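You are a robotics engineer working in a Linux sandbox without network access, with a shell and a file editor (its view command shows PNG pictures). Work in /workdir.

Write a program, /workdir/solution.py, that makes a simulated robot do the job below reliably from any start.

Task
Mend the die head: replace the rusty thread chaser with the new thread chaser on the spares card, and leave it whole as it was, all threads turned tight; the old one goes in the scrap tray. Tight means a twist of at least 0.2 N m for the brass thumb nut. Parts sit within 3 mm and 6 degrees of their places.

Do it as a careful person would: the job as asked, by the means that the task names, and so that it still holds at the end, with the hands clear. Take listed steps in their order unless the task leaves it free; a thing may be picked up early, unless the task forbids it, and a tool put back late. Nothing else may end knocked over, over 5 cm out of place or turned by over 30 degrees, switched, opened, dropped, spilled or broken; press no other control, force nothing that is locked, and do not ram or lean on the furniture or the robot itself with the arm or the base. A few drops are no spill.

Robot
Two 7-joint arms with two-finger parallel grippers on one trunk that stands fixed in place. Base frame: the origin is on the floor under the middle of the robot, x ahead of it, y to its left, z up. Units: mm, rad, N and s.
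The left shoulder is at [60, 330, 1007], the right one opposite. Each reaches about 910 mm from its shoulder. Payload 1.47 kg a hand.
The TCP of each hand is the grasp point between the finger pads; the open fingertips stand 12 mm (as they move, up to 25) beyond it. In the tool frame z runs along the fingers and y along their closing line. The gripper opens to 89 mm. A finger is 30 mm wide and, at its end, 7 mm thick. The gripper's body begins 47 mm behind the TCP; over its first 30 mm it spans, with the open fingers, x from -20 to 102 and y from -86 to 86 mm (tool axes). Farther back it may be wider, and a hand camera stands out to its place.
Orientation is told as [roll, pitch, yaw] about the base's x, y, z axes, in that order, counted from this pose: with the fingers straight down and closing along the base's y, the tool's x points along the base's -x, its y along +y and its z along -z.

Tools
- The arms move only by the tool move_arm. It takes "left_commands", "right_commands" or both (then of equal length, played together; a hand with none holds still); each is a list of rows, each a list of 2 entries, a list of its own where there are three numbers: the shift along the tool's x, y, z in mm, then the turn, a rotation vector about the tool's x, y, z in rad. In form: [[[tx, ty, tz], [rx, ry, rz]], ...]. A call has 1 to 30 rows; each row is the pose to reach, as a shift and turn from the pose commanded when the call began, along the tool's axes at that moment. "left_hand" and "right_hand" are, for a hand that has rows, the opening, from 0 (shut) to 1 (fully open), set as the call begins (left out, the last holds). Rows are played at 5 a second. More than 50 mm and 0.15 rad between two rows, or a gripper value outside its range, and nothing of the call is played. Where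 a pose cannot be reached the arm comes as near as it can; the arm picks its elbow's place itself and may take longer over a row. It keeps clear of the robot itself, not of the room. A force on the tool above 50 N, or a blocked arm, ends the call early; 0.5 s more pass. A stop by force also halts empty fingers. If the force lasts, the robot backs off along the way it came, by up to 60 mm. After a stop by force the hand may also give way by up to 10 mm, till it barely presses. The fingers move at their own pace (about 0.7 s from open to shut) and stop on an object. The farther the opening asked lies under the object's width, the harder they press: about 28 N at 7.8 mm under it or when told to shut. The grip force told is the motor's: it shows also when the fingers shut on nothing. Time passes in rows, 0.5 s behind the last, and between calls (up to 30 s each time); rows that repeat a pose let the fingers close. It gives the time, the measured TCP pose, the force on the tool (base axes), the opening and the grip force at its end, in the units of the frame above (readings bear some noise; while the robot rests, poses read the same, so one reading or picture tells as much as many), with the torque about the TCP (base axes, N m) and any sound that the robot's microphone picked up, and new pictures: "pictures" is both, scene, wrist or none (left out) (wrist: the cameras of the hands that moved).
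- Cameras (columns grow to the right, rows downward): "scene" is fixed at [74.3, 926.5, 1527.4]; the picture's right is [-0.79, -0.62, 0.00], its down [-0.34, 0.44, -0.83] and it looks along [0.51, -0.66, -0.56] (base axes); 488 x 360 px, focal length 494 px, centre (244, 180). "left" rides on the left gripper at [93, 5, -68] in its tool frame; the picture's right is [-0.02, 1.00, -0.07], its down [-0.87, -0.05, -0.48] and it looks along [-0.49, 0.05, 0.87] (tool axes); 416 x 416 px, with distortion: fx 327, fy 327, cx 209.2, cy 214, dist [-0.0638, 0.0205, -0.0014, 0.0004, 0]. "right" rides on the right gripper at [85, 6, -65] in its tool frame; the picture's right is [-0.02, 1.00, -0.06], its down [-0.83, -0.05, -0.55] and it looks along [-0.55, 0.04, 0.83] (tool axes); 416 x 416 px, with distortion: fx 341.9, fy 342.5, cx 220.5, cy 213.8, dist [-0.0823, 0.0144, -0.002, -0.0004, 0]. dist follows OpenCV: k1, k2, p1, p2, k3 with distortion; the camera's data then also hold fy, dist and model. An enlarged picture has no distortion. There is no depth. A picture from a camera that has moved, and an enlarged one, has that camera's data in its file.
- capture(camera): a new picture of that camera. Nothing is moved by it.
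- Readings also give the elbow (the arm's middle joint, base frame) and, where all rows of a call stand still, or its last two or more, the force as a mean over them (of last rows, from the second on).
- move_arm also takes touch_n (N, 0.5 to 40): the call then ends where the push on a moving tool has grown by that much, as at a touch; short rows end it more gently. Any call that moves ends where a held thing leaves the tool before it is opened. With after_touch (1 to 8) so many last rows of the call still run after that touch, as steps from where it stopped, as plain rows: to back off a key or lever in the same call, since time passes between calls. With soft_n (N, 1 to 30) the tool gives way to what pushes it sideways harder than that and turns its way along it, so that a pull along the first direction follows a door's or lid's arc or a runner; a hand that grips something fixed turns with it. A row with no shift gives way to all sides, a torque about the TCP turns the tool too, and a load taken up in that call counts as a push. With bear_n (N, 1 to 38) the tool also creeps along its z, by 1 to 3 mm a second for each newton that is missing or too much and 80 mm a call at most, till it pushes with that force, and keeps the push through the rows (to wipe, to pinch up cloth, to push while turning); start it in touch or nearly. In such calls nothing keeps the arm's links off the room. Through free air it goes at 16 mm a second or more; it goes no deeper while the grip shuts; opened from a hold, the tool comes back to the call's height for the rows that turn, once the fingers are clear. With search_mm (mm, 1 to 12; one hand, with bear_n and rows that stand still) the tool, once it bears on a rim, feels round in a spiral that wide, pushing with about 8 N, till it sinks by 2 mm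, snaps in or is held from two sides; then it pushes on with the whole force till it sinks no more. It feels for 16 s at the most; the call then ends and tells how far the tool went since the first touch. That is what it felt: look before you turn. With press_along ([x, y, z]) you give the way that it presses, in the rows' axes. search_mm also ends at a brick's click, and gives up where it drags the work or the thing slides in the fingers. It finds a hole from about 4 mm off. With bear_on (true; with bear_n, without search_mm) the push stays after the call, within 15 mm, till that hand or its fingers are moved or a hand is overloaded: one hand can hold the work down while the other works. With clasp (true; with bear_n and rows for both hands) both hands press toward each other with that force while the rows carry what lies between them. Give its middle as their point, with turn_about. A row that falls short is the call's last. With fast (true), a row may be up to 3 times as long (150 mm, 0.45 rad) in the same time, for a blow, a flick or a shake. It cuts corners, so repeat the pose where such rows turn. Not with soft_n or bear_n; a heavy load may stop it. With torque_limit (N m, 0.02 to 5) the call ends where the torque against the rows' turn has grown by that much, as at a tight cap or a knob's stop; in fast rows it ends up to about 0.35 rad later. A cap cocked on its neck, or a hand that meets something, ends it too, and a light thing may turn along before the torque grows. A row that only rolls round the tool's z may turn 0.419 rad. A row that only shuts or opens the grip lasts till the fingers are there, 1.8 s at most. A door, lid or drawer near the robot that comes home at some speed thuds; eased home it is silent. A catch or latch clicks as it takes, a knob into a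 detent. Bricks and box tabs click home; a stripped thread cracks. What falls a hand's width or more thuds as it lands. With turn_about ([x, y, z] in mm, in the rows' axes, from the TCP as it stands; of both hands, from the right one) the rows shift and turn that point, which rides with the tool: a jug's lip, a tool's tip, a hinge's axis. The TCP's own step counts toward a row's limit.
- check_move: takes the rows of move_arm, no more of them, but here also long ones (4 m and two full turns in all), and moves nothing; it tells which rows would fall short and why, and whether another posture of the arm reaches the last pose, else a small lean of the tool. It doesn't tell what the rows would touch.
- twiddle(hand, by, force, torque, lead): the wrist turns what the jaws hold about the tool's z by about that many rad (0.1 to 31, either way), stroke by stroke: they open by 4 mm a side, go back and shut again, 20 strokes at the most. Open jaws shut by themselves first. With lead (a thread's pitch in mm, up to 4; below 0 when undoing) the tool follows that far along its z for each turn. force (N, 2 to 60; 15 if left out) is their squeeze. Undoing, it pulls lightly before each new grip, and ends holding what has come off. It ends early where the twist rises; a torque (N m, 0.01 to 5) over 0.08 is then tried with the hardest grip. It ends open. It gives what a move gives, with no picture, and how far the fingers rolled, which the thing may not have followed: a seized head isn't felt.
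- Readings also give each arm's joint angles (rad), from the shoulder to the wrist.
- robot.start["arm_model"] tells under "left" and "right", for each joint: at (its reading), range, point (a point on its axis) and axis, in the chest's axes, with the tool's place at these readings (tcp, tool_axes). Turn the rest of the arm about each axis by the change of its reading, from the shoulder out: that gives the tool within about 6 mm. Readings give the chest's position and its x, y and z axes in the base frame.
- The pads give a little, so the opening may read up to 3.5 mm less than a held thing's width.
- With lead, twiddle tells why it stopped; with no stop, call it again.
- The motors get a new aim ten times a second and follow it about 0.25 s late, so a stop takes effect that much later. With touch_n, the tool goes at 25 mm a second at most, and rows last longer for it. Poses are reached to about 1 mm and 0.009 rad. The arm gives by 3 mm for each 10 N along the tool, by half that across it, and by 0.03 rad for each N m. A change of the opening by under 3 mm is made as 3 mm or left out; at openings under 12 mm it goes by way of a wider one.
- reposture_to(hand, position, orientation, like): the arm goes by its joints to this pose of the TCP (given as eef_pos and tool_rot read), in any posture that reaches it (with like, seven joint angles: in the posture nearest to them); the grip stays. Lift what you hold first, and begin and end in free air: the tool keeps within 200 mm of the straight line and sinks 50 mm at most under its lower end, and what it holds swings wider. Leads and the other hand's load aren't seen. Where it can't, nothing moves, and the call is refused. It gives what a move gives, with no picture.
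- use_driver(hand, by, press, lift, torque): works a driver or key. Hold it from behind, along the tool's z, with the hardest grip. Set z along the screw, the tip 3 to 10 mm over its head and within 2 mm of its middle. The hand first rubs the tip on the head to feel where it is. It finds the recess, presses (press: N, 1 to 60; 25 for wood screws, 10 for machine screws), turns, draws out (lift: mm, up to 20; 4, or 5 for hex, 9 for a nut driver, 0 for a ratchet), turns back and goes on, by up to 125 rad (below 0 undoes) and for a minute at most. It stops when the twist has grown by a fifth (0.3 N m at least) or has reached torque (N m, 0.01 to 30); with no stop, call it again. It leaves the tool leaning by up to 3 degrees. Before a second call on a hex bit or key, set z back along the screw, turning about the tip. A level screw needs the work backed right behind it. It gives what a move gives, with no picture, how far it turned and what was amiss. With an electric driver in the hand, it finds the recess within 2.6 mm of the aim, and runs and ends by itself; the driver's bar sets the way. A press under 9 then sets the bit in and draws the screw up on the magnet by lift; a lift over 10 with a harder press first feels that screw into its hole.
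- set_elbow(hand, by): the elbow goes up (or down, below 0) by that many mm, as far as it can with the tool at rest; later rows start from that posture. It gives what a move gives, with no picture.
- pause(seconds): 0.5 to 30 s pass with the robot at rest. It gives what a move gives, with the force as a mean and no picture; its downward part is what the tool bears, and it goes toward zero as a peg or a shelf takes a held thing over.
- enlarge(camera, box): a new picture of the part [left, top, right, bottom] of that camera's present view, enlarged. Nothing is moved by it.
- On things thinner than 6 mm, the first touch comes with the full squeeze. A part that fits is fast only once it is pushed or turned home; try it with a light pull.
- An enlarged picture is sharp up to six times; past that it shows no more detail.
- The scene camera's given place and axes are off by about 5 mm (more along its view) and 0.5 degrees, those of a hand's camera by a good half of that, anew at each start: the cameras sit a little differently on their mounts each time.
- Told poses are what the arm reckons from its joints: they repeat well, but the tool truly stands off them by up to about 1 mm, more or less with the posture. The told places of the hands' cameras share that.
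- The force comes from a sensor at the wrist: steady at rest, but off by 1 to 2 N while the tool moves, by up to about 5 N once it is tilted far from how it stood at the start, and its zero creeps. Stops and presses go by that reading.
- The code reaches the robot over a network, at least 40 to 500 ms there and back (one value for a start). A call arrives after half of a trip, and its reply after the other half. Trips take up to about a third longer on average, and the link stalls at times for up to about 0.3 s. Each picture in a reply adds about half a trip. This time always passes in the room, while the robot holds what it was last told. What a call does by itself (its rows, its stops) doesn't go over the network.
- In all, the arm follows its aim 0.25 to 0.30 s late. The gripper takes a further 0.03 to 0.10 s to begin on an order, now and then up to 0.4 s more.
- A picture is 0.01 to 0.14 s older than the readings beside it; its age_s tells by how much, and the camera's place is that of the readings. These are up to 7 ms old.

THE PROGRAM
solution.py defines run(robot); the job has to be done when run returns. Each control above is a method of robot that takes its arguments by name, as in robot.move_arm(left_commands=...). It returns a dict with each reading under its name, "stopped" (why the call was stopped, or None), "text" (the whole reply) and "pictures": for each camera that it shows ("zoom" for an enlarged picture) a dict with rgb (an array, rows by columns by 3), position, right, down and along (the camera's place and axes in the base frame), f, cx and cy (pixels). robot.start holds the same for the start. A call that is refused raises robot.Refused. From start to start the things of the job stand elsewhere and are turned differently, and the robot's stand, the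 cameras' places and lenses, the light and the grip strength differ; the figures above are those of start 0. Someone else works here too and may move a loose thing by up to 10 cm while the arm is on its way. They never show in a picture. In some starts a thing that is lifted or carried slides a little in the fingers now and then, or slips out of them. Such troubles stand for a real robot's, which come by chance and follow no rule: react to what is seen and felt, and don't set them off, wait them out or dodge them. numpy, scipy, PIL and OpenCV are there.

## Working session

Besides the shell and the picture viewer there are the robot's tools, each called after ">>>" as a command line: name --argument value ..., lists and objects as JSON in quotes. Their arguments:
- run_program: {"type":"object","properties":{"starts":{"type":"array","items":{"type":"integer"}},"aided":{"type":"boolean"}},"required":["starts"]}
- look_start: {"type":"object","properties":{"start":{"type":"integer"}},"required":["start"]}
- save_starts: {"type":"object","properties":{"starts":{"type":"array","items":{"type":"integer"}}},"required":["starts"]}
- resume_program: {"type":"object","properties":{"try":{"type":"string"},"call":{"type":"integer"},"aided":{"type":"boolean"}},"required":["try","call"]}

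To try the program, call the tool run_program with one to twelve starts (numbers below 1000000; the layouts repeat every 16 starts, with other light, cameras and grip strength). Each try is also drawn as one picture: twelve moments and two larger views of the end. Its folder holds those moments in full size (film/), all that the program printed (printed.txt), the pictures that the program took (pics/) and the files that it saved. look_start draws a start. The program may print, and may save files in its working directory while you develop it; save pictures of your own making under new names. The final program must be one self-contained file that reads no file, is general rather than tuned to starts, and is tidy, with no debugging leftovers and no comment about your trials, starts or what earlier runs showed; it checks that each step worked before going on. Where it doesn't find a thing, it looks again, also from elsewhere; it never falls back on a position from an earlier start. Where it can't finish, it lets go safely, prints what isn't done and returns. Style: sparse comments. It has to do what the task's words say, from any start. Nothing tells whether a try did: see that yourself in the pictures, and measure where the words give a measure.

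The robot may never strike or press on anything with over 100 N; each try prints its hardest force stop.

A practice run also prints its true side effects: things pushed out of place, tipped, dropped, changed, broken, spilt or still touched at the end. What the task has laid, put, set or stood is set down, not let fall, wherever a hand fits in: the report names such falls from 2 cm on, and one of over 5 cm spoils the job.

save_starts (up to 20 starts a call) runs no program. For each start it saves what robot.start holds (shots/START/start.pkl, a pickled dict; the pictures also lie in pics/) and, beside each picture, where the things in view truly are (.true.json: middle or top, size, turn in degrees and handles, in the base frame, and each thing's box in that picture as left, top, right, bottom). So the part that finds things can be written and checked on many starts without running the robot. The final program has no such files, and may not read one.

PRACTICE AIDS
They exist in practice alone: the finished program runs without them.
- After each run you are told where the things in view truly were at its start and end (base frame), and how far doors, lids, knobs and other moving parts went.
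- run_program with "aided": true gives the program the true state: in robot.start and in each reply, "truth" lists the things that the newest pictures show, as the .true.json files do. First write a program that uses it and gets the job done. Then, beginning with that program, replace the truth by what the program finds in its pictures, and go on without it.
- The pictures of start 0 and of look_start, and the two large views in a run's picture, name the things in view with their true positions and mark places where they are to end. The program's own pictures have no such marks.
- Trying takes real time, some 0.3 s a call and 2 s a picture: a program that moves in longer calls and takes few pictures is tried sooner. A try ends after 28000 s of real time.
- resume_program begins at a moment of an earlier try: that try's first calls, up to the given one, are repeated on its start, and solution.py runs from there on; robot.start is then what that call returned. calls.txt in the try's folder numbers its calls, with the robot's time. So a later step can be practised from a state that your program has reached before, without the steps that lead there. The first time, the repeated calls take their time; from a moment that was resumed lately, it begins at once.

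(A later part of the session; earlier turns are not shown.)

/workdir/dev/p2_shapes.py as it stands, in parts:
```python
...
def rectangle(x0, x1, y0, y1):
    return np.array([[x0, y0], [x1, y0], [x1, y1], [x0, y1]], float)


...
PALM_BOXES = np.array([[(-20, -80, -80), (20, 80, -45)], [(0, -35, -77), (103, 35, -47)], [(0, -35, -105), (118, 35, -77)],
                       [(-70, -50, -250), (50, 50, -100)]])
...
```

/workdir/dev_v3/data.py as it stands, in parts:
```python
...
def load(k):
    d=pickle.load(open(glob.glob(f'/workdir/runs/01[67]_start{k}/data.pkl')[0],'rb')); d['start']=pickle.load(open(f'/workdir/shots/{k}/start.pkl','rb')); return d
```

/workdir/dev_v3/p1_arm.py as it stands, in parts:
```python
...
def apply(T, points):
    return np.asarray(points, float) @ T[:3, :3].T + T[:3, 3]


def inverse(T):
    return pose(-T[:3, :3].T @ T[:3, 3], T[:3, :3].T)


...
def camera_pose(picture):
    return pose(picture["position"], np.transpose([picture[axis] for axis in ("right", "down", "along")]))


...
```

```bash
cd /workdir/dev; cat > t_c.py <<'E'
from lib import *
ims=[]
S=3
for k,(T,w,p) in enumerate(pickle.load(open('/workdir/runs/030_start7/hand.pkl','rb'))):
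    src=(255*(np.asarray(p['rgb'])/255.)**0.6).astype(np.uint8)[:,:,::-1]
    zz,u=np.mgrid[-240:30:1/S,-110:130:1/S]
    P=np.stack([u,0*u,zz] if k<2 else [0*u,u,zz],-1)
    q=apply(inverse(camera_pose(p))@T,P); uv=(p['f']*q[...,:2]/q[...,2:]+[p['cx'],p['cy']]-0.5).astype(np.float32)
    im=cv2.remap(src,uv[...,0],uv[...,1],cv2.INTER_CUBIC)
    px=lambda a,b:(int((a+110)*S),int((b+240)*S))
    for lo,hi in PALM_BOXES: cv2.rectangle(im,px(lo[k//2],lo[2]),px(hi[k//2],hi[2]),(0,0,255),1)
    for a in range(-100,121,20):
        for b in range(-240,21,20): cv2.drawMarker(im,px(a,b),(255,0,0) if a%100 and b%100 else (0,255,255),0,7)
    ims.append(im)
cv2.imwrite('/workdir/pics/m.png',np.vstack([np.hstack(ims[:2]),np.hstack(ims[2:])]))
E
python3 t_c.py; cat p4_scene.py
```

```text
# ---------------------------------------------------------------- the bench and what is on it

def doubt(xy, z, yaw=0.0, tilt=0.0, scale=0.0):
    return np.array([xy, xy, z, tilt, tilt, yaw, scale])


def peaks(values, grid, apart):
    """The places of the highest values, no two of them closer than `apart`."""
    values = np.array(values, float)
    while np.isfinite(values.max()):
        spot = grid.points[np.unravel_index(values.argmax(), values.shape)]
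        values[length(grid.points - spot) < apart] = -np.inf
        yield spot


class Scene:
    """What is known of the bench and of the things on it."""

    def __init__(self):
        self.body, self.cover, self.nuts = make_body(), make_cover(), [make_nut(), make_nut()]
        self.chasers = [make_chaser("thread chaser") for _ in range(4)]
        self.spare = make_chaser("new thread chaser")
        self.parts = [self.cover, *self.nuts, *self.chasers, self.spare]
        self.mounted = self.parts[:-1]
        self.rusty = self.tray = self.card = self.leaflet = self.inland = None
        self.grid = Grid((700, 0), (250, 560), 2)
        self.bare = np.zeros(self.grid.points.shape[:2], bool)

    @property
    def ground(self):
        return USUAL_BENCH_HEIGHT if self.body.pose is None else self.body.position[2]

    def bench_points(self):
        """Points that lie on the bare bench top, or mostly so while it is not yet mapped."""
        if self.bare.any():
            return level(self.grid.points[::3, ::3][self.bare[::3, ::3]], self.ground)
        return Grid((640, 0 if self.body.pose is None else self.body.position[1]), (85, 250), 6).at(self.ground)

    def others(self, *left_out):
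        """The things whose places are known, but for these and their twins."""
        things = [thing for thing in (self.body, *self.parts, self.tray, self.card, self.leaflet) if thing and thing.pose is not None]
        return [thing for thing in things if not any(other and other.solids is thing.solids for other in left_out)]

    def nominal_seat(self, part):
        if part is self.cover:
            return pose((0, 0, COVER_SEAT))
        if part in self.nuts:
            return upright(0, 0, NUT_SEAT, np.pi * self.nuts.index(part)) @ pose((STUD_OFFSET, 0, 0))
        return upright(0, 0, POCKET_FLOOR, np.pi / 4 + np.pi / 2 * self.chasers.index(part)) @ pose((POCKET_OFFSET, 0, 0))

    def seat(self, part):
        seat = self.nominal_seat(part)
        return pose(self.body.world(seat[:3, 3]), self.body.axes @ seat[:3, :3])

    def is_seated(self, part, raised=0.0):
        if part not in (self.cover, *self.nuts, *self.chasers):
            return False
        off = inverse(self.seat(part)) @ part.pose
        turned = tilt_of(off) if part in self.nuts else length(rotvec(off[:3, :3]))
        return length(off[:2, 3]) < 2.5 and -2.5 < off[2, 3] < 1.8 + raised and turned < 0.1

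    def note(self, part):
        """Counts the part as mounted if it was seen in its seat or, for a nut, anywhere on its stud."""
        self.mounted = [other for other in self.mounted if other is not part] + [part] * bool(self.is_seated(part, 9 * (part in self.nuts)))

    def is_aside(self, part):
        """Whether the part stands upright on the bench, clear of the die head."""
        return tilt_of(part.pose) < 0.2 and part.heights.min() < self.ground + 8 and self.body.gap(part.world(part.corners)).min() > 0

    def is_scrapped(self, part):
        return bool(self.tray) and np.all(abs(self.tray.local(part.middle)) < self.tray.size / [2, 2, 1] - [8, 8, 2])

    def head(self):
        """The die head with what shows of the mounted parts, as one thing."""
        solids, marks = list(self.body.solids), list(self.body.marks)
        for part in self.mounted:
            if part not in self.chasers or self.cover not in self.mounted:
                seat = self.nominal_seat(part)
                solids += [Prism(apply(seat, level(solid.outline, 0))[:, :2], solid.low + seat[2, 3], solid.high + seat[2, 3])
                           for solid in part.solids]
                marks += [apply(seat, mark) for mark in part.marks]
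        head = Thing("die head", solids, marks, self.body.pose)
        head.scale = self.body.scale
        return head

    def set_head(self, head):
        self.body.pose = head.pose
        for thing in [self.body, *self.parts]:
            thing.scale = head.scale
        for part in self.mounted:
            part.pose = self.seat(part)

    def move_head(self, place):
        for part in self.mounted:
            part.pose = place @ inverse(self.body.pose) @ part.pose
        self.body.pose = place

    def clearance(self, T, opening, *left_out):
        """The least gap between the hand at T and the bench or the things on it."""
        points, back = apply(T, hand_points(opening)), inverse(T)
        gaps = [points[:, 2].min() - self.ground]
        for thing in self.others(*left_out):
            if thing.heights.max() > self.ground + gaps[0] - 15:
                near = points[length(points - thing.middle) < length(thing.size) / 2 + 15]
                rims = apply(back @ thing.pose, thing.rims * thing.scale)[:, None]
                gaps += [thing.gap(near).min()] if len(near) else []
                gaps += [np.maximum(PALM_BOXES[:, 0] - rims, rims - PALM_BOXES[:, 1]).max(-1).min()]
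        return min(gaps)

    def relief(self, *left_out):
        """For each cell of the map, the height of the tallest thing on or close by it."""
        relief = np.full(self.bare.shape, self.ground + 6)
        solids = [thing.world(solid.corners) for thing in self.others(self.leaflet, *left_out) for solid in thing.solids]
        for corners in sorted(solids, key=lambda corners: corners[:, 2].max()):
            relief[self.grid.hull(corners)] = max(corners[:, 2].max(), self.ground + 6)
        return ndimage.maximum_filter(relief, 9)

    def room(self, part):
        """For each cell of the map, how far the nearest other thing or edge is."""
        room = self.grid.depth(self.bare)
        for thing in self.others(part, self.leaflet):
            room = np.minimum(room, self.grid.depth(~self.grid.hull(thing.world(thing.corners))) - (18 if thing is self.spare else 5))
        return room

    def free_spots(self, part, margin=18):
        """Places on the bare bench for the part, the best first: with this margin all round, close by and away from the edges."""
        room, points = self.room(part), self.grid.points
        if part is not self.cover and self.cover in self.mounted:
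            for spot in self.free_spots(self.cover)[:1]:
                room = np.where(length(points - spot[:2]) < COVER_RADIUS + part.radius + 22, 0, room)
        way = length(points - part.position[:2]) + length(points - self.body.position[:2])
        merit = np.minimum(room, part.radius + margin) + 0.4 * np.minimum(self.inland, 80) - 0.045 * way
        merit -= 0.08 * np.maximum(points[..., 0] - 630, 0)
        merit[(room < part.radius * part.scale - 3) | (length(points - self.body.position[:2]) > 330)] = -np.inf
        return [np.r_[spot, self.ground] for spot in islice(peaks(merit, self.grid, 35), 7)]

    # ---- what the pictures tell

    def find_head(self, views):
        grid, known = Grid((680, 0), (200, 380), 2), self.body.pose is not None
        blue = disc_mean(colour_map(views, "blue", grid, self.ground + 55), grid, 44)
        spots, half, rises, yaws = islice(peaks(blue, grid, 60), 5), 30, np.arange(-36, 37, 3), np.arange(0, np.pi, 0.08)
        if known:
            spots, half, rises, yaws = [self.body.position], 120, [0], heading(self.body.pose) + np.arange(-0.72, 0.73, 0.08)
        heads = []
        for spot in spots:
            head = self.head()
            places = Grid(spot, half, 2).stacked(self.ground + head.centre[2] * head.scale + np.array(rises))
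            for _, head in sightings(head, views, [turn(z=yaw) for yaw in yaws], places, cell=2)[:1]:
                for reach in (6, 3):
                    fit(views, {head: doubt(8, 0.3, 0.1) if known else doubt(8, 12, 0.1, scale=0.04)}, reach=reach)
                heads.append((support(head, views), head))
            if heads and heads[-1][0] > 0.7:
                break
        proof, head = max(heads, key=lambda item: item[0], default=(0, None))
        if proof > 0.45:
            self.move_head(head.pose) if known else self.set_head(head)
        return proof > 0.45

    def track_head(self, views, pocket=None):
        """Corrects the die head's place; the rim of an empty pocket counts most."""
        body, screens = self.body.at(self.body.pose), self.others(self.body, self.leaflet)
        if pocket is not None:
            rim = apply(pocket, body.scale * loop(POCKET, BODY_TOP - POCKET_FLOOR))
            body.marks = body.marks + [body.local(rim)] * 3
        for reach in (4, 1.2):
            fit(views, {body: doubt(3, 0.7, 0.05)}, screens, reach)
        found = support(body, views, screens) > 0.5
        if found:
            self.move_head(body.pose)
        return found

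    def map_bench(self, views):
        bare = blend(views, [view.bare for view in views], self.grid.at(self.ground)) > 0.6
        patches, _ = ndimage.label(ndimage.binary_opening(bare, iterations=2))
        near = patches[np.all(abs(self.grid.points - self.body.position[:2]) < [55, 150], -1)]
        self.bare |= (patches > 0) & (np.bincount(near, minlength=patches.max() + 1)[patches] > 150)
        self.leaflet = self.leaflet or self.find_leaflet()
        self.inland = self.grid.depth(self.grid.hull(np.r_[self.grid.points[self.bare], [self.body.position[:2]]]))
        if self.leaflet:
            self.inland = np.minimum(self.inland, 1.5 * self.leaflet.gap(self.grid.at(self.ground)))
        self.tray = self.find_flat(views, "red", TRAY_HEIGHT, 65, make_tray, margin=1.5)
        self.card = self.find_flat(views, "tan", CARD_THICKNESS, 40, make_card)

    def find_leaflet(self):
        """The longest straight border of the bare bench behind the die head is the leaflet's foot."""
        along, best = np.arange(-400, 400, 2.0), (40, None)
        for angle, distance in product(np.radians(np.arange(-25, 25.1, 0.7)), np.arange(56, 300, 2.0)):
            foot = upright(*self.body.position, angle) @ pose((distance, 0, 0))
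            before, behind = (self.bare[self.grid.index(foot[:3, 3] + x * foot[:3, 0] + np.outer(along, foot[:3, 1]))] for x in (-3, 4))
            if np.sum(before & ~behind) > best[0]:
                best = np.sum(before & ~behind), (foot, before, behind)
        if not best[1]:
            return None
        foot, before, behind = best[1]
        runs, _ = ndimage.label(ndimage.binary_closing(~behind, iterations=4))
        span = along[runs == np.bincount(runs[before & (runs > 0)]).argmax()]
        board = Prism(rectangle(-1, 200, span[0] - 4, span[-1] + 4), -20, 320)
        return Thing("leaflet", [board], place=foot @ pose(rotation=turn(y=0.55)))

    def find_flat(self, views, colour, height, least, make, margin=0.0):
        """The oblong thing of this height that makes the largest patch of this colour, if it is at least so wide."""
        maps = [colour_map(views, colour, self.grid, self.ground + z) for z in (1, height)]
        region = np.all([ndimage.binary_fill_holes(ndimage.binary_closing(shares > 0.55, iterations=3)) for shares in maps], 0)
        patches, count = ndimage.label(ndimage.binary_opening(region & (self.inland > 0), iterations=5))
        if not count:
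            return None
        cells = self.grid.points[patches == np.bincount(patches[patches > 0]).argmax()]
        centre, (x, y), angle = cv2.minAreaRect(np.float32(cells))
        place = upright(*centre, self.ground, np.radians(angle))
        return make(x / 2 + margin, y / 2 + margin, place) if min(x, y) > least else None

    def search(self, part, views, rotations, places):
        return sightings(part, views, rotations, places, self.others(part, self.leaflet), part.colour, self.ground)

    def blotches(self, part, views):
        """For each cell of the map, how much it looks like a lone thing of the part's size that is not accounted for."""
        known = self.others(part, self.leaflet)
        odd = [ndimage.binary_closing(~view.bare, iterations=2) * view.beside(known) for view in views]
        odd = blend(views, odd, self.grid.at(self.ground + 9))
        return disc_mean(odd, self.grid, 0.5 * part.radius) - 1.5 * disc_mean(odd, self.grid, part.radius + 22, part.radius + 10)

    def likely_places(self, part, views):
        """Where on the bench the part may lie, by pictures from high up; every other place is chosen by its edges alone."""
        poses = (part.around(np.zeros(3), turn(z=yaw) @ stance) for stance in part.stances for yaw in np.arange(24) * np.pi / 12)
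        rotations, scores = [twin.axes for twin in distinct(poses, 1, 0.1)], {}
        blotches = self.blotches(part, views) * (self.inland > 0)
        patches = [Grid(spot, 18, 1.4) for spot in islice(peaks(blotches, self.grid, 30), 7)]
        patches += [Grid(tile, 40, 1.4) for tile in Grid((690, self.body.position[1]), (160, 360), 80).points.reshape(-1, 2)]
        for patch in patches:
            places = patch.stacked(self.ground + np.arange(6, 19, 2.5))
            places = places[self.inland[self.grid.index(places)] > 0]
            if len(places) > 500:
                scores.update((twin, score) for score, twin in self.search(part, views, rotations, places)[:1])

        def best(count):
            rankings = [sorted(scores, key=lambda twin: -scores[twin] - weight * blotches[self.grid.index(twin.middle)]) for weight in (1, 0)]
            return list(islice(distinct(chain(*zip(*rankings)), 30), count))

        for twin in best(14):
            scores[twin] += max(self.likeliest([twin], views, 0.0)[0], 0.8 * support(twin, views, self.others(part, self.leaflet)))
        return [twin.middle for twin in best(6)]

    def can_lie(self, part):
        """Whether the part is above the bench, and what is lower than the die head's top is in a pocket, in the bore or outside."""
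        points = self.body.local(part.world(part.corners))
        across, along = np.sort(abs(points[points[:, 2] < BODY_TOP - 4] @ turn(z=np.pi / 4))[:, :2]).T
        radius = np.hypot(along, across)
        overlaps = np.c_[abs(along - POCKET_OFFSET), across] - POCKET.max(0), radius - BORE_RADIUS, BODY_RADIUS - radius
        return any(np.all(overlap < 2.5) for overlap in overlaps) and part.heights.min() > self.ground - 3.5

    def proof(self, part, views):
        """How well the pictures bear the part out; zero if it cannot lie so, or shows too little, or in the wrong colour."""
        core, shown = part.world(0.7 * part.rims + 0.3 * part.centre), []
        for view in views:
            coloured, seen = view.read(np.float32(view.looks(part.colour)), core)
            shown.append(coloured[seen & ~np.any([thing.hides(core, view.eye) for thing in self.others(part)], 0)])
        if sum(len(points) > 0.45 * len(core) for points in shown) < min(2, len(views) - 1) or not any(map(len, shown)):
            return 0.0
        if np.concatenate(shown).mean() < 0.25 or not self.can_lie(part):
            return 0.0
        return support(part, views, self.others(part, self.leaflet))

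    def likeliest(self, twins, views, tilt):
        """Fits each guess of a part to the pictures; gives the best, as (proof, twin)."""
        for twin in twins:
            for reach in (4, 2) if tilt else (2.5,):
                fit(views, {twin: doubt(4, 4, 0.15, tilt)}, self.others(twin, self.leaflet), reach)
        return max(((self.proof(twin, views), twin) for twin in twins), key=lambda item: item[0], default=(0.0, None))

    def recognise(self, part, guess, views, tilt=0.1):
        """Fixes the part's pose from a guess that may be wrong by one of its likenesses."""
        proof, twin = self.likeliest([guess] + [part.at(guess.pose @ likeness) for likeness in part.likenesses], views, tilt)
        if proof < 0.62:
            return False
        if part is self.cover and twin.axes[:, 0] @ part.axes[:, 0] < 0:
            twin = twin.around(twin.middle, twin.axes @ turn(z=np.pi))
        if length(twin.askew) * part.radius < 2:
            _, twin = self.likeliest([twin.around(twin.middle, turn(*twin.askew) @ twin.axes)], views, 0.0)
        part.pose = twin.pose
        return True

    def discover(self, part, views, near):
        """Finds the part in close pictures of a place, however it lies there."""
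        rotations, relief, guesses = list(tumbled(part)), self.relief(part), []

        def scan(centre, half, heights, rotations):
            places = Grid(centre, half, 1.5).stacked(heights[heights > self.ground + 4])
            places = places[places[:, 2] < np.maximum(relief[self.grid.index(places)] + part.radius, places[0, 2] + 1)]
            return [twin for _, twin in self.search(part, views, rotations, places)]

        for rough in islice(distinct(scan(near, 45, self.ground + np.arange(5.5, 85, 1.8), rotations[::5]), 20), 3):
            found = scan(rough.middle, 13, rough.middle[2] + np.arange(-15, 16, 1.5), rotations)
            resting = (twin for twin in found if length(twin.askew) < 0.14)
            twins = dict.fromkeys([*islice(distinct(resting, 5, 0.3), 4), *islice(distinct(found, 5, 0.4), 7)])
            guesses.append(self.likeliest(twins, views, 0.2))
            if guesses[-1][0] > 0.72:
                break
        proof, twin = max(guesses, key=lambda guess: guess[0], default=(0, None))
        return proof > 0.4 and self.recognise(part, twin, views)

    def track(self, part, views):
        """Corrects the part's place by a few millimetres, if the newest picture shows it there."""
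        twin = part.at(part.pose)
        for reach in (4, 1.5):
            fit(views, {twin: doubt(3, 0.4, 0.08)}, self.others(part, self.leaflet), reach)
        found = support(twin, views[-1:], self.others(part, self.leaflet)) > 0.55
        if found:
            part.pose = twin.pose
        return found
```

View /workdir/pics/m.png

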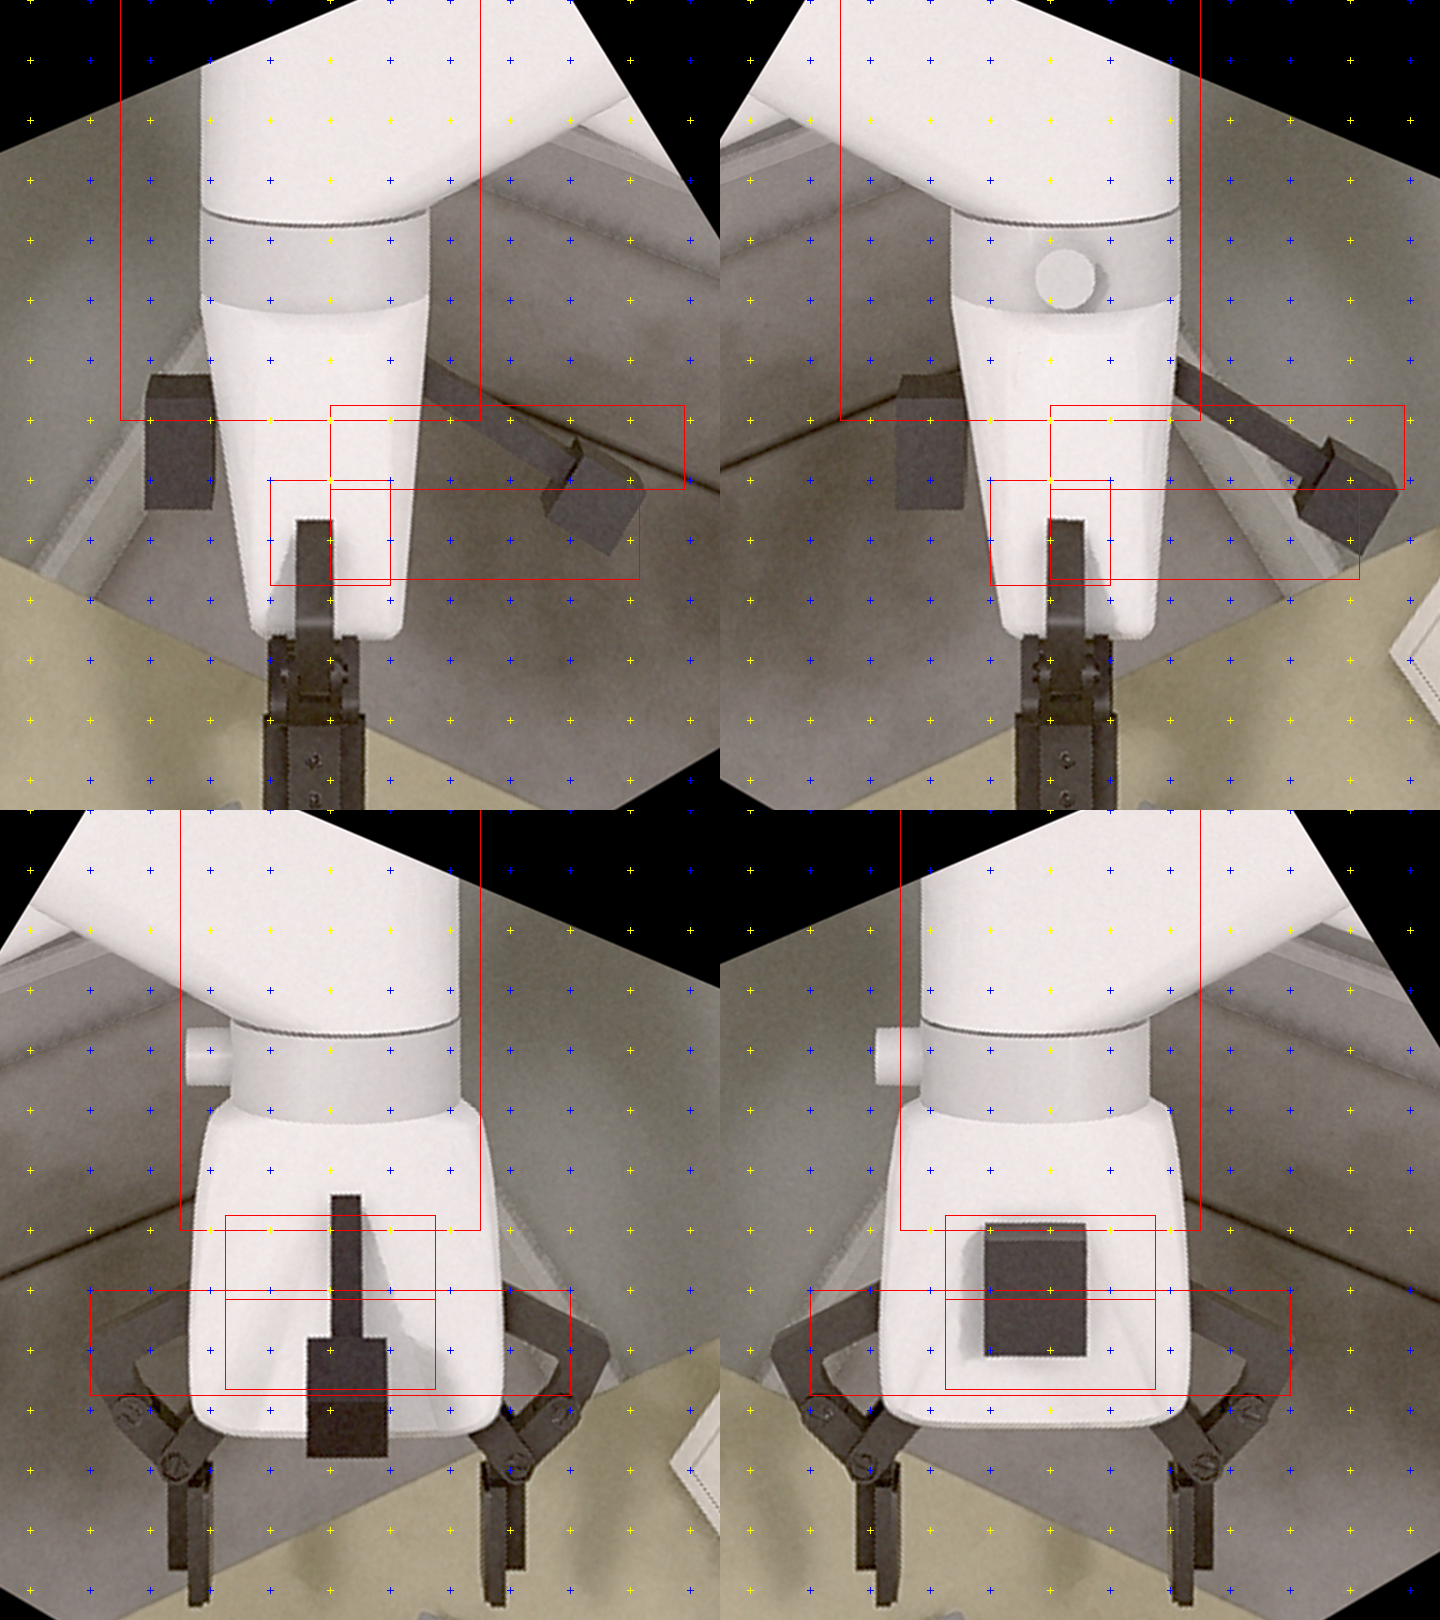

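```bash
cd /workdir/dev; cat ed.py lib.py t_plan.py | head -120; cat p3_vision.py
```

```text
def sub(f,a,b,n=1):
    p='/workdir/dev/'+f; s=open(p).read(); assert s.count(a)>=1,(f,a); assert n!=1 or s.count(a)==1,(f,a,s.count(a)); open(p,'w').write(s.replace(a,b))
def between(f,a,b,new):
    p='/workdir/dev/'+f; s=open(p).read(); i=s.index(a); j=s.index(b,i+1) if b else len(s); open(p,'w').write(s[:i]+new+s[j:])
import sys,glob,os
sys.path.insert(0,'/workdir/dev')
for f in sorted(glob.glob('/workdir/dev/p[0-9]_*.py')):
    exec(compile(open(f).read(),f,'exec'))
from data import load
from mont import mont
np.set_printoptions(precision=2,suppress=True,linewidth=200)
class FakeArm:
    def __init__(s,side): s.side=side; s.mount=np.zeros(6)
def views_of(d):
    arms={s:FakeArm(s) for s in('left','right')}
    out=[]
    for n,a in arms.items():
        st=d['start']; T=pose(st[n+'_eef_pos'],Rotation.from_euler('xyz',st[n+'_tool_rot']).as_matrix()@FINGERS_DOWN)
        a.bracket=inverse(T)@camera_pose(st['pictures'][n])
    for s in d['shots']:
        a=arms[s['side']]; a.pose=s['T']; a.opening=s['w']
        v=View(s['pic'],a,Grid((640,truth(d,'die head body')[0]['centre'][1]),(85,250),6).at(740)); v.tag=s['tag']; v.w=s['w']; v.T=s['T']; out.append(v)
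    return arms,out
def draw(v,things,screens=None,z=2,box=None,gamma=0.6):
    im=(255*(v.rgb/255.)**gamma).astype(np.uint8)[:,:,::-1]
    im=cv2.resize(im,None,fx=z,fy=z,interpolation=cv2.INTER_CUBIC)
    for t in things:
        sc=[] if t is v.fingers else [*[x for x in things if x is not v.fingers],v.fingers] if screens is None else screens
        m,n,w,s=v.measure(t,sc,0.8)
        for p,ww,ss in zip(v.project(m),w,s):
            c=(0,255,0) if abs(ww)<0.35 and ss>0.3 else (0,0,255)
            cv2.circle(im,tuple(int(x) for x in np.round(((p+0.5)*z-0.5)*16)),12,c,-1,cv2.LINE_AA,4)
    if box is not None: im=im[box[1]*z:box[3]*z,box[0]*z:box[2]*z]
    return im

def truth(d,name,low=False):
    ts=[t for t in d['things'] if t['name']==name]
    if low: ts=sorted(ts,key=lambda t:t['foot_top_z'][0])[:1]
    return ts
def tpose(t): return upright(t['centre'][0],t['centre'][1],t['foot_top_z'][0],np.radians(t['yaw']))

import pickle
def ready(k):
    M=pickle.load(open('/workdir/dev/mounts.pkl','rb'))
    d=load(k); arms,V=views_of(d)
    for n,a in arms.items():
        a.mount=M[k][n]
    return d,arms,V,M[k]['s']/1.003
_cache={}
def recorded(run,n):
    if run not in _cache: _cache.clear(); _cache[run]=pickle.load(open(f'/workdir/runs/{run}/views.pkl','rb'))
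    r=_cache[run][n]; a=FakeArm(r['side']); a.bracket,a.mount,a.opening=r['bracket'],r['mount'],r['w']
    T=r['told']; p=dict(rgb=cv2.imdecode(r['rgb'],1),position=T[:3,3],right=T[:3,0],down=T[:3,1],along=T[:3,2],f=r['f'],cx=r['centre'][0]+.5,cy=r['centre'][1]+.5)
    sc=Scene()
    for t,P in zip([sc.body]+sc.parts,r['poses']): t.pose=P; t.scale=r['scale']
    if 'flat' in r:
        t,c,l=r['flat']
        if t: sc.tray=make_tray(*t[1][:2]/2,t[3])
        if c: sc.card=make_card(*c[1][:2]/2,c[3])
        if l: sc.leaflet=Thing('leaflet',[Prism(l[2][:4,:2],-20,320)],place=l[3])
        for t,c in zip(sc.parts,r['colours']): t.colour=c
    v=View(p,a,sc.bench_points()); v.scene=sc; v.held=None if r['held'] is None else sc.parts[r['held']]; v.in_hand=r['in_hand']; v.n=n
    if v.held: v.held.pose=v.tool@v.in_hand
    return v
from lib import *
import pickle,time
class R: pass
def setup(k):
    d,arms,V,s=ready(k); R.start=d['start']; j=Repair(R); sc=j.scene
    h=sc.head(); h.pose=tpose(truth(d,'die head body')[0]); h.scale=s; sc.set_head(h)
    sc.map_bench([v for v in V if v.tag=='survey']); sc.spare.pose=tpose(truth(d,'thread chaser',True)[0])
    sc.mounted.remove(sc.cover); return j,sc
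class Done(Exception): pass
if __name__=='__main__':
  rng=np.random.default_rng(int(sys.argv[1]))
  for k in map(int,sys.argv[3:]):
    j,sc=setup(k)
    for n in range(int(sys.argv[2])):
        part=[sc.nuts[0],sc.spare][n%2]; old=part.pose
        while True:
            st=rng.integers(len(part.stances)); spot=np.r_[sc.body.position[:2]+rng.uniform(-130,130,2),sc.ground]
            part.pose=part.resting(spot,turn(z=rng.uniform(0,6.28))@part.stances[st])
            g=min(t.gap(part.world(part.rims)).min() for t in sc.others(part))
            if 0<g and sc.inland[sc.grid.index(spot)]>10 and (g<4 or n%4<2): break
        steps=[]; t0=time.time(); first=part.pose
        def pick(p,plan):
            a=plan.arm; steps.append(f"{a.side[0]} w{plan.grasp.width:.0f} h{plan.grasp.hold:.1f} t{length(a.split(p.pose@plan.grasp.tool)[0]):.1f}>{length(a.split(plan.goal@plan.grasp.tool)[0]):.1f} ->{tilt_of(plan.goal):.1f}"); p.pose=plan.goal; raise Done
        def drag(p): raise Trouble
        j.pick=pick; j.drag=drag
        if part is sc.spare:
            seat=sc.seat(sc.chasers[0]); keep=[(t,t.pose) for t in (sc.cover,*sc.nuts,sc.chasers[0])]
            for t,_ in keep: t.pose=None
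            route=lambda twin:j.plan(twin,j.picks(twin,twin.usual_grasps()),lambda s:[seat])
        else: route=sc.is_aside; keep=[]
        for _ in range(4):
            if route(part): break
            try: j.restand(part,route)
            except Done: pass
            except Trouble: steps.append('FAIL'); break
        print(k,part.name[-6:],'st',st,(first[:2,3]).round(),'gap',round(g),steps,f'{time.time()-t0:.0f}s',flush=True)
        part.pose=old
        for t,P in keep: t.pose=P


# ---------------------------------------------------------------- vision

def sample(image, pixels, outside=None):
    """The image's values at these pixel positions."""
    flat = pixels.reshape(len(pixels), -1, 2).astype(np.float32)
    border = cv2.BORDER_REPLICATE if outside is None else cv2.BORDER_CONSTANT
    values = cv2.remap(image, flat, None, cv2.INTER_LINEAR, borderMode=border, borderValue=outside or 0)
    return values.reshape(pixels.shape[:-1] + image.shape[2:])


class View:
    """An undistorted picture from a hand's camera."""

    def __init__(self, picture, arm, bench, load=None):
        self.arm, self.bench, self.load, self.told = arm, bench, load, camera_pose(picture)
        self.tool = self.told @ inverse(arm.bracket)
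        self.fingers = Fingers(self.tool, arm.opening)
        self.f, self.centre = picture["f"], np.array([picture["cx"], picture["cy"]]) - 0.5
        self.rgb = np.asarray(picture["rgb"], np.float32)
        self.size = np.array(self.rgb.shape[1::-1])

    @property
    def camera(self):
        axes, (shift, swing) = self.tool[:3, :3], self.arm.mount.reshape(2, 3)
        return pose(self.told[:3, 3] + axes @ shift, turn(*axes @ swing) @ self.told[:3, :3])

    @property
    def eye(self):
        return self.camera[:3, 3]

    def project(self, points):
        p = apply(inverse(self.camera), points)
        return self.f * p[..., :2] / np.maximum(p[..., 2:], 1.0) + self.centre

    def shows(self, pixels, margin=3):
        return np.all((pixels > margin) & (pixels < self.size - 1 - margin), -1)

    def beside(self, things):
        """One where the picture shows none of these things."""
        mask = np.ones(self.rgb.shape[:2], np.float32)
        for thing in things:
            for solid in thing.solids:
                corners = self.project(thing.world(solid.corners))
                cv2.fillConvexPoly(mask, cv2.convexHull(np.rint(corners).astype(np.int32)), 0)
        return cv2.erode(mask, np.ones((7, 7)))

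    @cached_property
    def clear(self):
        return self.beside(filter(None, (self.fingers, self.load)))

    @cached_property
    def tint(self):
        """Per pixel: redness, blueness and brightness as logarithms relative to the bench top, and the brightness's slope."""
        red, green, blue = np.moveaxis(np.log(cv2.GaussianBlur(self.rgb, (0, 0), 1.2) + 8), -1, 0)
        tint = np.dstack([red - green, blue - green, green, np.hypot(*np.gradient(green))])
        values, seen = self.read(tint, self.bench)
        values = values[seen & (values[..., 3] < 0.02)]
        if len(values) < 30:
            values = tint[::16, ::16].reshape(-1, 4)
        alike = length(values[:, None, :2] - values[::5, :2]) < 0.04
        tint[..., :3] -= np.median(values[alike[:, alike.sum(0).argmax()], :3], 0)
        return tint

    @cached_property
    def bare(self):
        """Where the picture looks like bare bench top."""
        return (length(self.tint[..., :2]) < 0.1) & (self.tint[..., 2] > -0.9) & (self.tint[..., 3] < 0.025)

    def looks(self, colour):
        red, blue = self.tint[..., 0], self.tint[..., 1]
        return {"blue": blue - red > 0.26,
                "brass": (blue < -0.14) & (red < 0.27),
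                "red": red > 0.45,
                "rust": (red > 0.27) & (blue < -0.45),
                "steel": (abs(red + 0.07) < 0.15) & (abs(blue - 0.1) < 0.17),
                "tan": (abs(red - 0.24) < 0.15) & (blue < -0.03)}[colour]

    def read(self, image, points):
        """The image's values at these points of the room, and which of them are in view."""
        pixels = self.project(points)
        return sample(image, pixels), sample(self.clear, pixels, outside=0) > 0.5

    def edge_field(self, lattice, known):
        """Direction (as a doubled angle) and clarity of the picture's edges on a grid of pixels; those of known things count less."""
        image = sample(cv2.GaussianBlur(self.rgb, (0, 0), max(0.6 * lattice.cell, 0.5)), lattice.points)
        gx, gy = np.gradient(image, axis=(0, 1))
        doubled, explained = ((gx + 1j * gy) ** 2).sum(-1), np.zeros(image.shape[:2], np.float32)
        for thing in known:
            explained[lattice.index(self.project(self.visible_edges(thing, known).mean(1)))] = 0.7
        weight = sample(self.clear, lattice.points, outside=0) * (1 - cv2.dilate(explained, np.ones((3, 3))))
        return weight * doubled / (abs(doubled) + (0.05 * (image.mean(-1) + 30)) ** 2)

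    def visible_edges(self, thing, screens):
        eye = self.eye
        ends = thing.edges(eye)
        ends = ends[self.shows(self.project(ends.mean(1)))]
        for screen in screens:
            ends = ends[~screen.hides(ends.mean(1), eye)]
        return ends

    def match(self, thing, field, cell):
        """How well the thing's edges agree with an edge field, with its middle at each of the field's cells."""
        eye = self.eye
        ends = thing.edges(eye)
        ends = self.project(ends[~thing.hides(ends.mean(1), eye)]) - self.project(thing.middle)
        along = (ends[:, 1] - ends[:, 0]) @ [1, 1j] + 1e-9
        patch = Grid((0, 0), abs(ends).max((0, 1)), cell)
        kernel = np.zeros(patch.points.shape[:2], complex)
        np.add.at(kernel, patch.index(ends.mean(1)), -along ** 2 / abs(along) / abs(along).sum())
        return sum(cv2.filter2D(np.float32(part(field)), -1, np.float32(part(kernel))) for part in (np.real, np.imag))

    def measure(self, thing, screens, reach):
        """Per visible piece of the thing's edges: its place, its normal, the way in mm to the edge seen, that edge's strength."""
        eye, ends = self.eye, self.visible_edges(thing, screens)
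        middle = ends.mean(1)
        if not len(ends):
            return middle, middle, np.zeros(0), np.zeros(0)
        normal = np.cross(middle - eye, ends[:, 1] - ends[:, 0])
        normal /= length(normal)[:, None]
        pixel = np.median(length(middle - eye)) / self.f
        step = max(pixel / 2, 0.1)
        offsets = step * np.arange(-int(reach / step) - 4, int(reach / step) + 5)
        along = middle[:, None] + np.array([-0.35, 0, 0.35])[:, None] * (ends[:, 1] - ends[:, 0])[:, None]
        points = along[:, :, None] + offsets[:, None] * normal[:, None, None]
        profile = sample(self.rgb, self.project(points)).mean(1)
        slope = length(ndimage.gaussian_filter1d(profile, 1.2, axis=1, order=1, mode="nearest"))
        strength = slope / (slope + 0.025 * (profile.mean(-1) + 30))
        peaks = (slope[:, 1:-1] >= slope[:, :-2]) & (slope[:, 1:-1] > slope[:, 2:])
        merit = peaks * strength[:, 1:-1] * np.exp(-0.5 * (offsets[1:-1] / reach) ** 2)
        row, best = np.arange(len(slope)), merit.argmax(1) + 1
        before, top, after = slope[row, best - 1], slope[row, best], slope[row, best + 1]
        way = offsets[best] + step * np.clip(0.5 * (after - before) / np.maximum(2 * top - before - after, 1e-6), -1, 1)
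        return middle, normal, way, strength[row, best] * peaks.any(1)


def fit(views, spreads, screens=(), reach=3.0, calibrate=False, frame=np.eye(3)):
    """Moves things onto the edges seen. spreads: per thing the doubt along and about the frame's axes, and in its scale.

    With calibrate, the camera's mount is fitted too, and the fingers serve as a known thing."""
    things, arm = list(spreads), views[0].arm
    doubt = np.concatenate([spreads[thing] for thing in things] + [MOUNT_DOUBT * calibrate])
    moved = np.r_[np.zeros(7 * len(things)), arm.mount * calibrate]
    for width in np.geomspace(reach, 0.6, 7):
        rows, ways, weights = [], [], []
        for view in views:
            for index, thing in enumerate(things + [view.fingers] * calibrate):
                hiding = [*things, *screens, view.fingers] if thing in things else []
                middle, normal, way, strength = view.measure(thing, hiding, width)
                row = np.zeros((len(way), len(doubt)))
                if thing in things:
                    arms = middle - thing.position
                    row[:, 7 * index:7 * index + 7] = np.c_[normal @ frame, np.cross(arms, normal) @ frame, (arms * normal).sum(1)]
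                axes = view.tool[:3, :3]
                row[:, -6:] = -np.c_[normal @ axes, np.cross(middle - view.eye, normal) @ axes]
                rows.append(row * doubt), ways.append(way), weights.append(strength ** 2)
        rows, ways, weights = np.concatenate(rows), np.concatenate(ways), np.concatenate(weights)
        step = np.zeros(len(doubt))
        for _ in range(4):
            trusted = rows.T * weights / (1 + (2.5 * (ways - rows @ step) / width) ** 2) ** 2 / 0.3 ** 2
            step = np.linalg.solve(trusted @ rows + np.eye(len(doubt)), trusted @ ways - moved / np.maximum(doubt, 1e-9))
        step *= doubt
        moved += step
        arm.mount = arm.mount + step[-6:]
        for thing, change in zip(things, step[:-6].reshape(-1, 7)):
            thing.pose = pose(thing.position + frame @ change[:3], turn(*frame @ change[3:6]) @ thing.axes)
            thing.scale *= 1 + change[6]


def support(thing, views, screens=()):
    """How well the pictures bear out the thing's edges, from 0 to 1."""
    marks = []
    for view in views:
        _, _, way, strength = view.measure(thing, [thing, *screens, view.fingers], 1.0)
        tolerance = max(0.5, length(thing.position - view.eye) / view.f)
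        marks += list(np.clip(2.5 * strength - 0.5, 0, 1) * np.exp(-0.5 * (way / tolerance) ** 2))
    return sum(marks) / max(len(marks), 25)


class Grid:
    """A level patch of the room, or a patch of a picture, cut into square cells."""

    def __init__(self, centre, half, cell):
        self.cell, counts = cell, np.ceil(np.broadcast_to(half, 2) / cell)
        self.origin = np.asarray(centre)[:2] - counts * cell
        self.points = self.origin + cell * np.moveaxis(np.indices((2 * counts + 1).astype(int)), 0, -1)

    def at(self, z):
        return np.dstack([self.points, np.full(self.points.shape[:2], z)])

    def stacked(self, heights):
        return np.concatenate([self.at(z).reshape(-1, 3) for z in heights])

    def hull(self, points):
        cells = np.int32(np.transpose(self.index(points)[::-1]))
        return cv2.fillConvexPoly(np.zeros(self.points.shape[:2], np.uint8), cv2.convexHull(np.ascontiguousarray(cells)), 1) > 0

    def depth(self, region):
        """For each cell, how far it lies inside the region."""
        return ndimage.distance_transform_edt(np.pad(region, 1))[1:-1, 1:-1] * self.cell

    def index(self, points):
        cells = np.rint((np.asarray(points)[..., :2] - self.origin) / self.cell).astype(int)
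        return tuple(np.moveaxis(np.clip(cells, 0, np.array(self.points.shape[:2]) - 1), -1, 0))


def sightings(thing, views, rotations, places, screens=(), colour=None, floor=0.0, cell=1.4):
    """For each rotation the thing at the best of these places for its middle, as (score, thing), the best first."""
    centre, sources, base = places.mean(0), [], 0.0
    screens = [screen for screen in screens if screen.gap(places[::97]).min() < 50]
    for view in views:
        pixels, step = view.project(places), cell * view.f / length(centre - view.eye)
        seen = view.shows(pixels)
        seen[seen] = view.clear[tuple(pixels[seen, ::-1].astype(int).T)] > 0.5
        for screen in screens:
            seen[seen] = ~screen.hides(places[seen], view.eye, -2)
        if seen.any():
            low, high = pixels[seen].min(0), pixels[seen].max(0)
            lattice = Grid((low + high) / 2, (high - low + length(thing.size) * step / cell) / 2, step)
            cells = np.ravel_multi_index(lattice.index(pixels), lattice.points.shape[:2])
            sources.append((view, view.edge_field(lattice, screens), step, cells, np.float32(seen)))
            if colour:
                share = cv2.GaussianBlur(sample(np.float32(view.looks(colour)), lattice.points), (0, 0), 0.15 * thing.size.max() / cell)
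                base = base + 0.3 * seen * share.take(cells)
    count, found = np.maximum(sum(source[-1] for source in sources), 1.7), []
    for rotation in rotations if sources else ():
        twin = thing.around(centre, rotation)
        score = (base + sum(seen * view.match(twin, field, step).take(cells) for view, field, step, cells, seen in sources)) / count
        score[places[:, 2] < floor + twin.middle[2] - twin.heights.min() - 2] = -1
        found.append((score.max(), thing.around(places[score.argmax()], rotation)))
    return sorted(found, key=lambda item: -item[0])


def distinct(parts, distance, angle=np.pi):
    """Leaves out parts that, but for their likenesses, lie as an earlier one does."""
    kept = []
    for part in parts:
        near = [np.diag(part.axes.T @ other.axes) for other in kept if length(part.middle - other.middle) < distance]
        if not any((agree[2] if part.is_round else abs(agree).min()) >= np.cos(angle) - 1e-9 for agree in near):
            kept.append(part)
            yield part


def tumbled(part):
    """Rotations that cover, but for its likenesses, all ways in which the part may have fallen."""
    steepest = 0.8 if len(part.stances) == 1 else np.pi if part.is_round else np.pi / 2
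    for tilt in np.arange(0, steepest + 0.01, np.pi / 12):
        for bearing in np.linspace(0, 2 * np.pi, max(int(24 * np.sin(tilt)), 1), endpoint=False):
            for spin in [0] if part.is_round else YAWS / 2:
                yield turn(z=bearing) @ turn(y=tilt) @ turn(z=spin)


def blend(views, images, points):
    """The mean of the views' images at these points; zero where none shows them."""
    values, seen = zip(*[view.read(np.float32(image), points) for view, image in zip(views, images)])
    return np.sum(np.multiply(values, seen), 0) / np.maximum(np.sum(seen, 0), 1)


def disc_mean(values, grid, radius, hole=0.0):
    distance = length(Grid((0, 0), radius, grid.cell).points)
    kernel = np.float32((distance <= radius) & (distance >= hole))
    return cv2.filter2D(np.float32(values), -1, kernel / kernel.sum())


def colour_map(views, colour, grid, z):
    return blend(views, [view.looks(colour) for view in views], grid.at(z))
```

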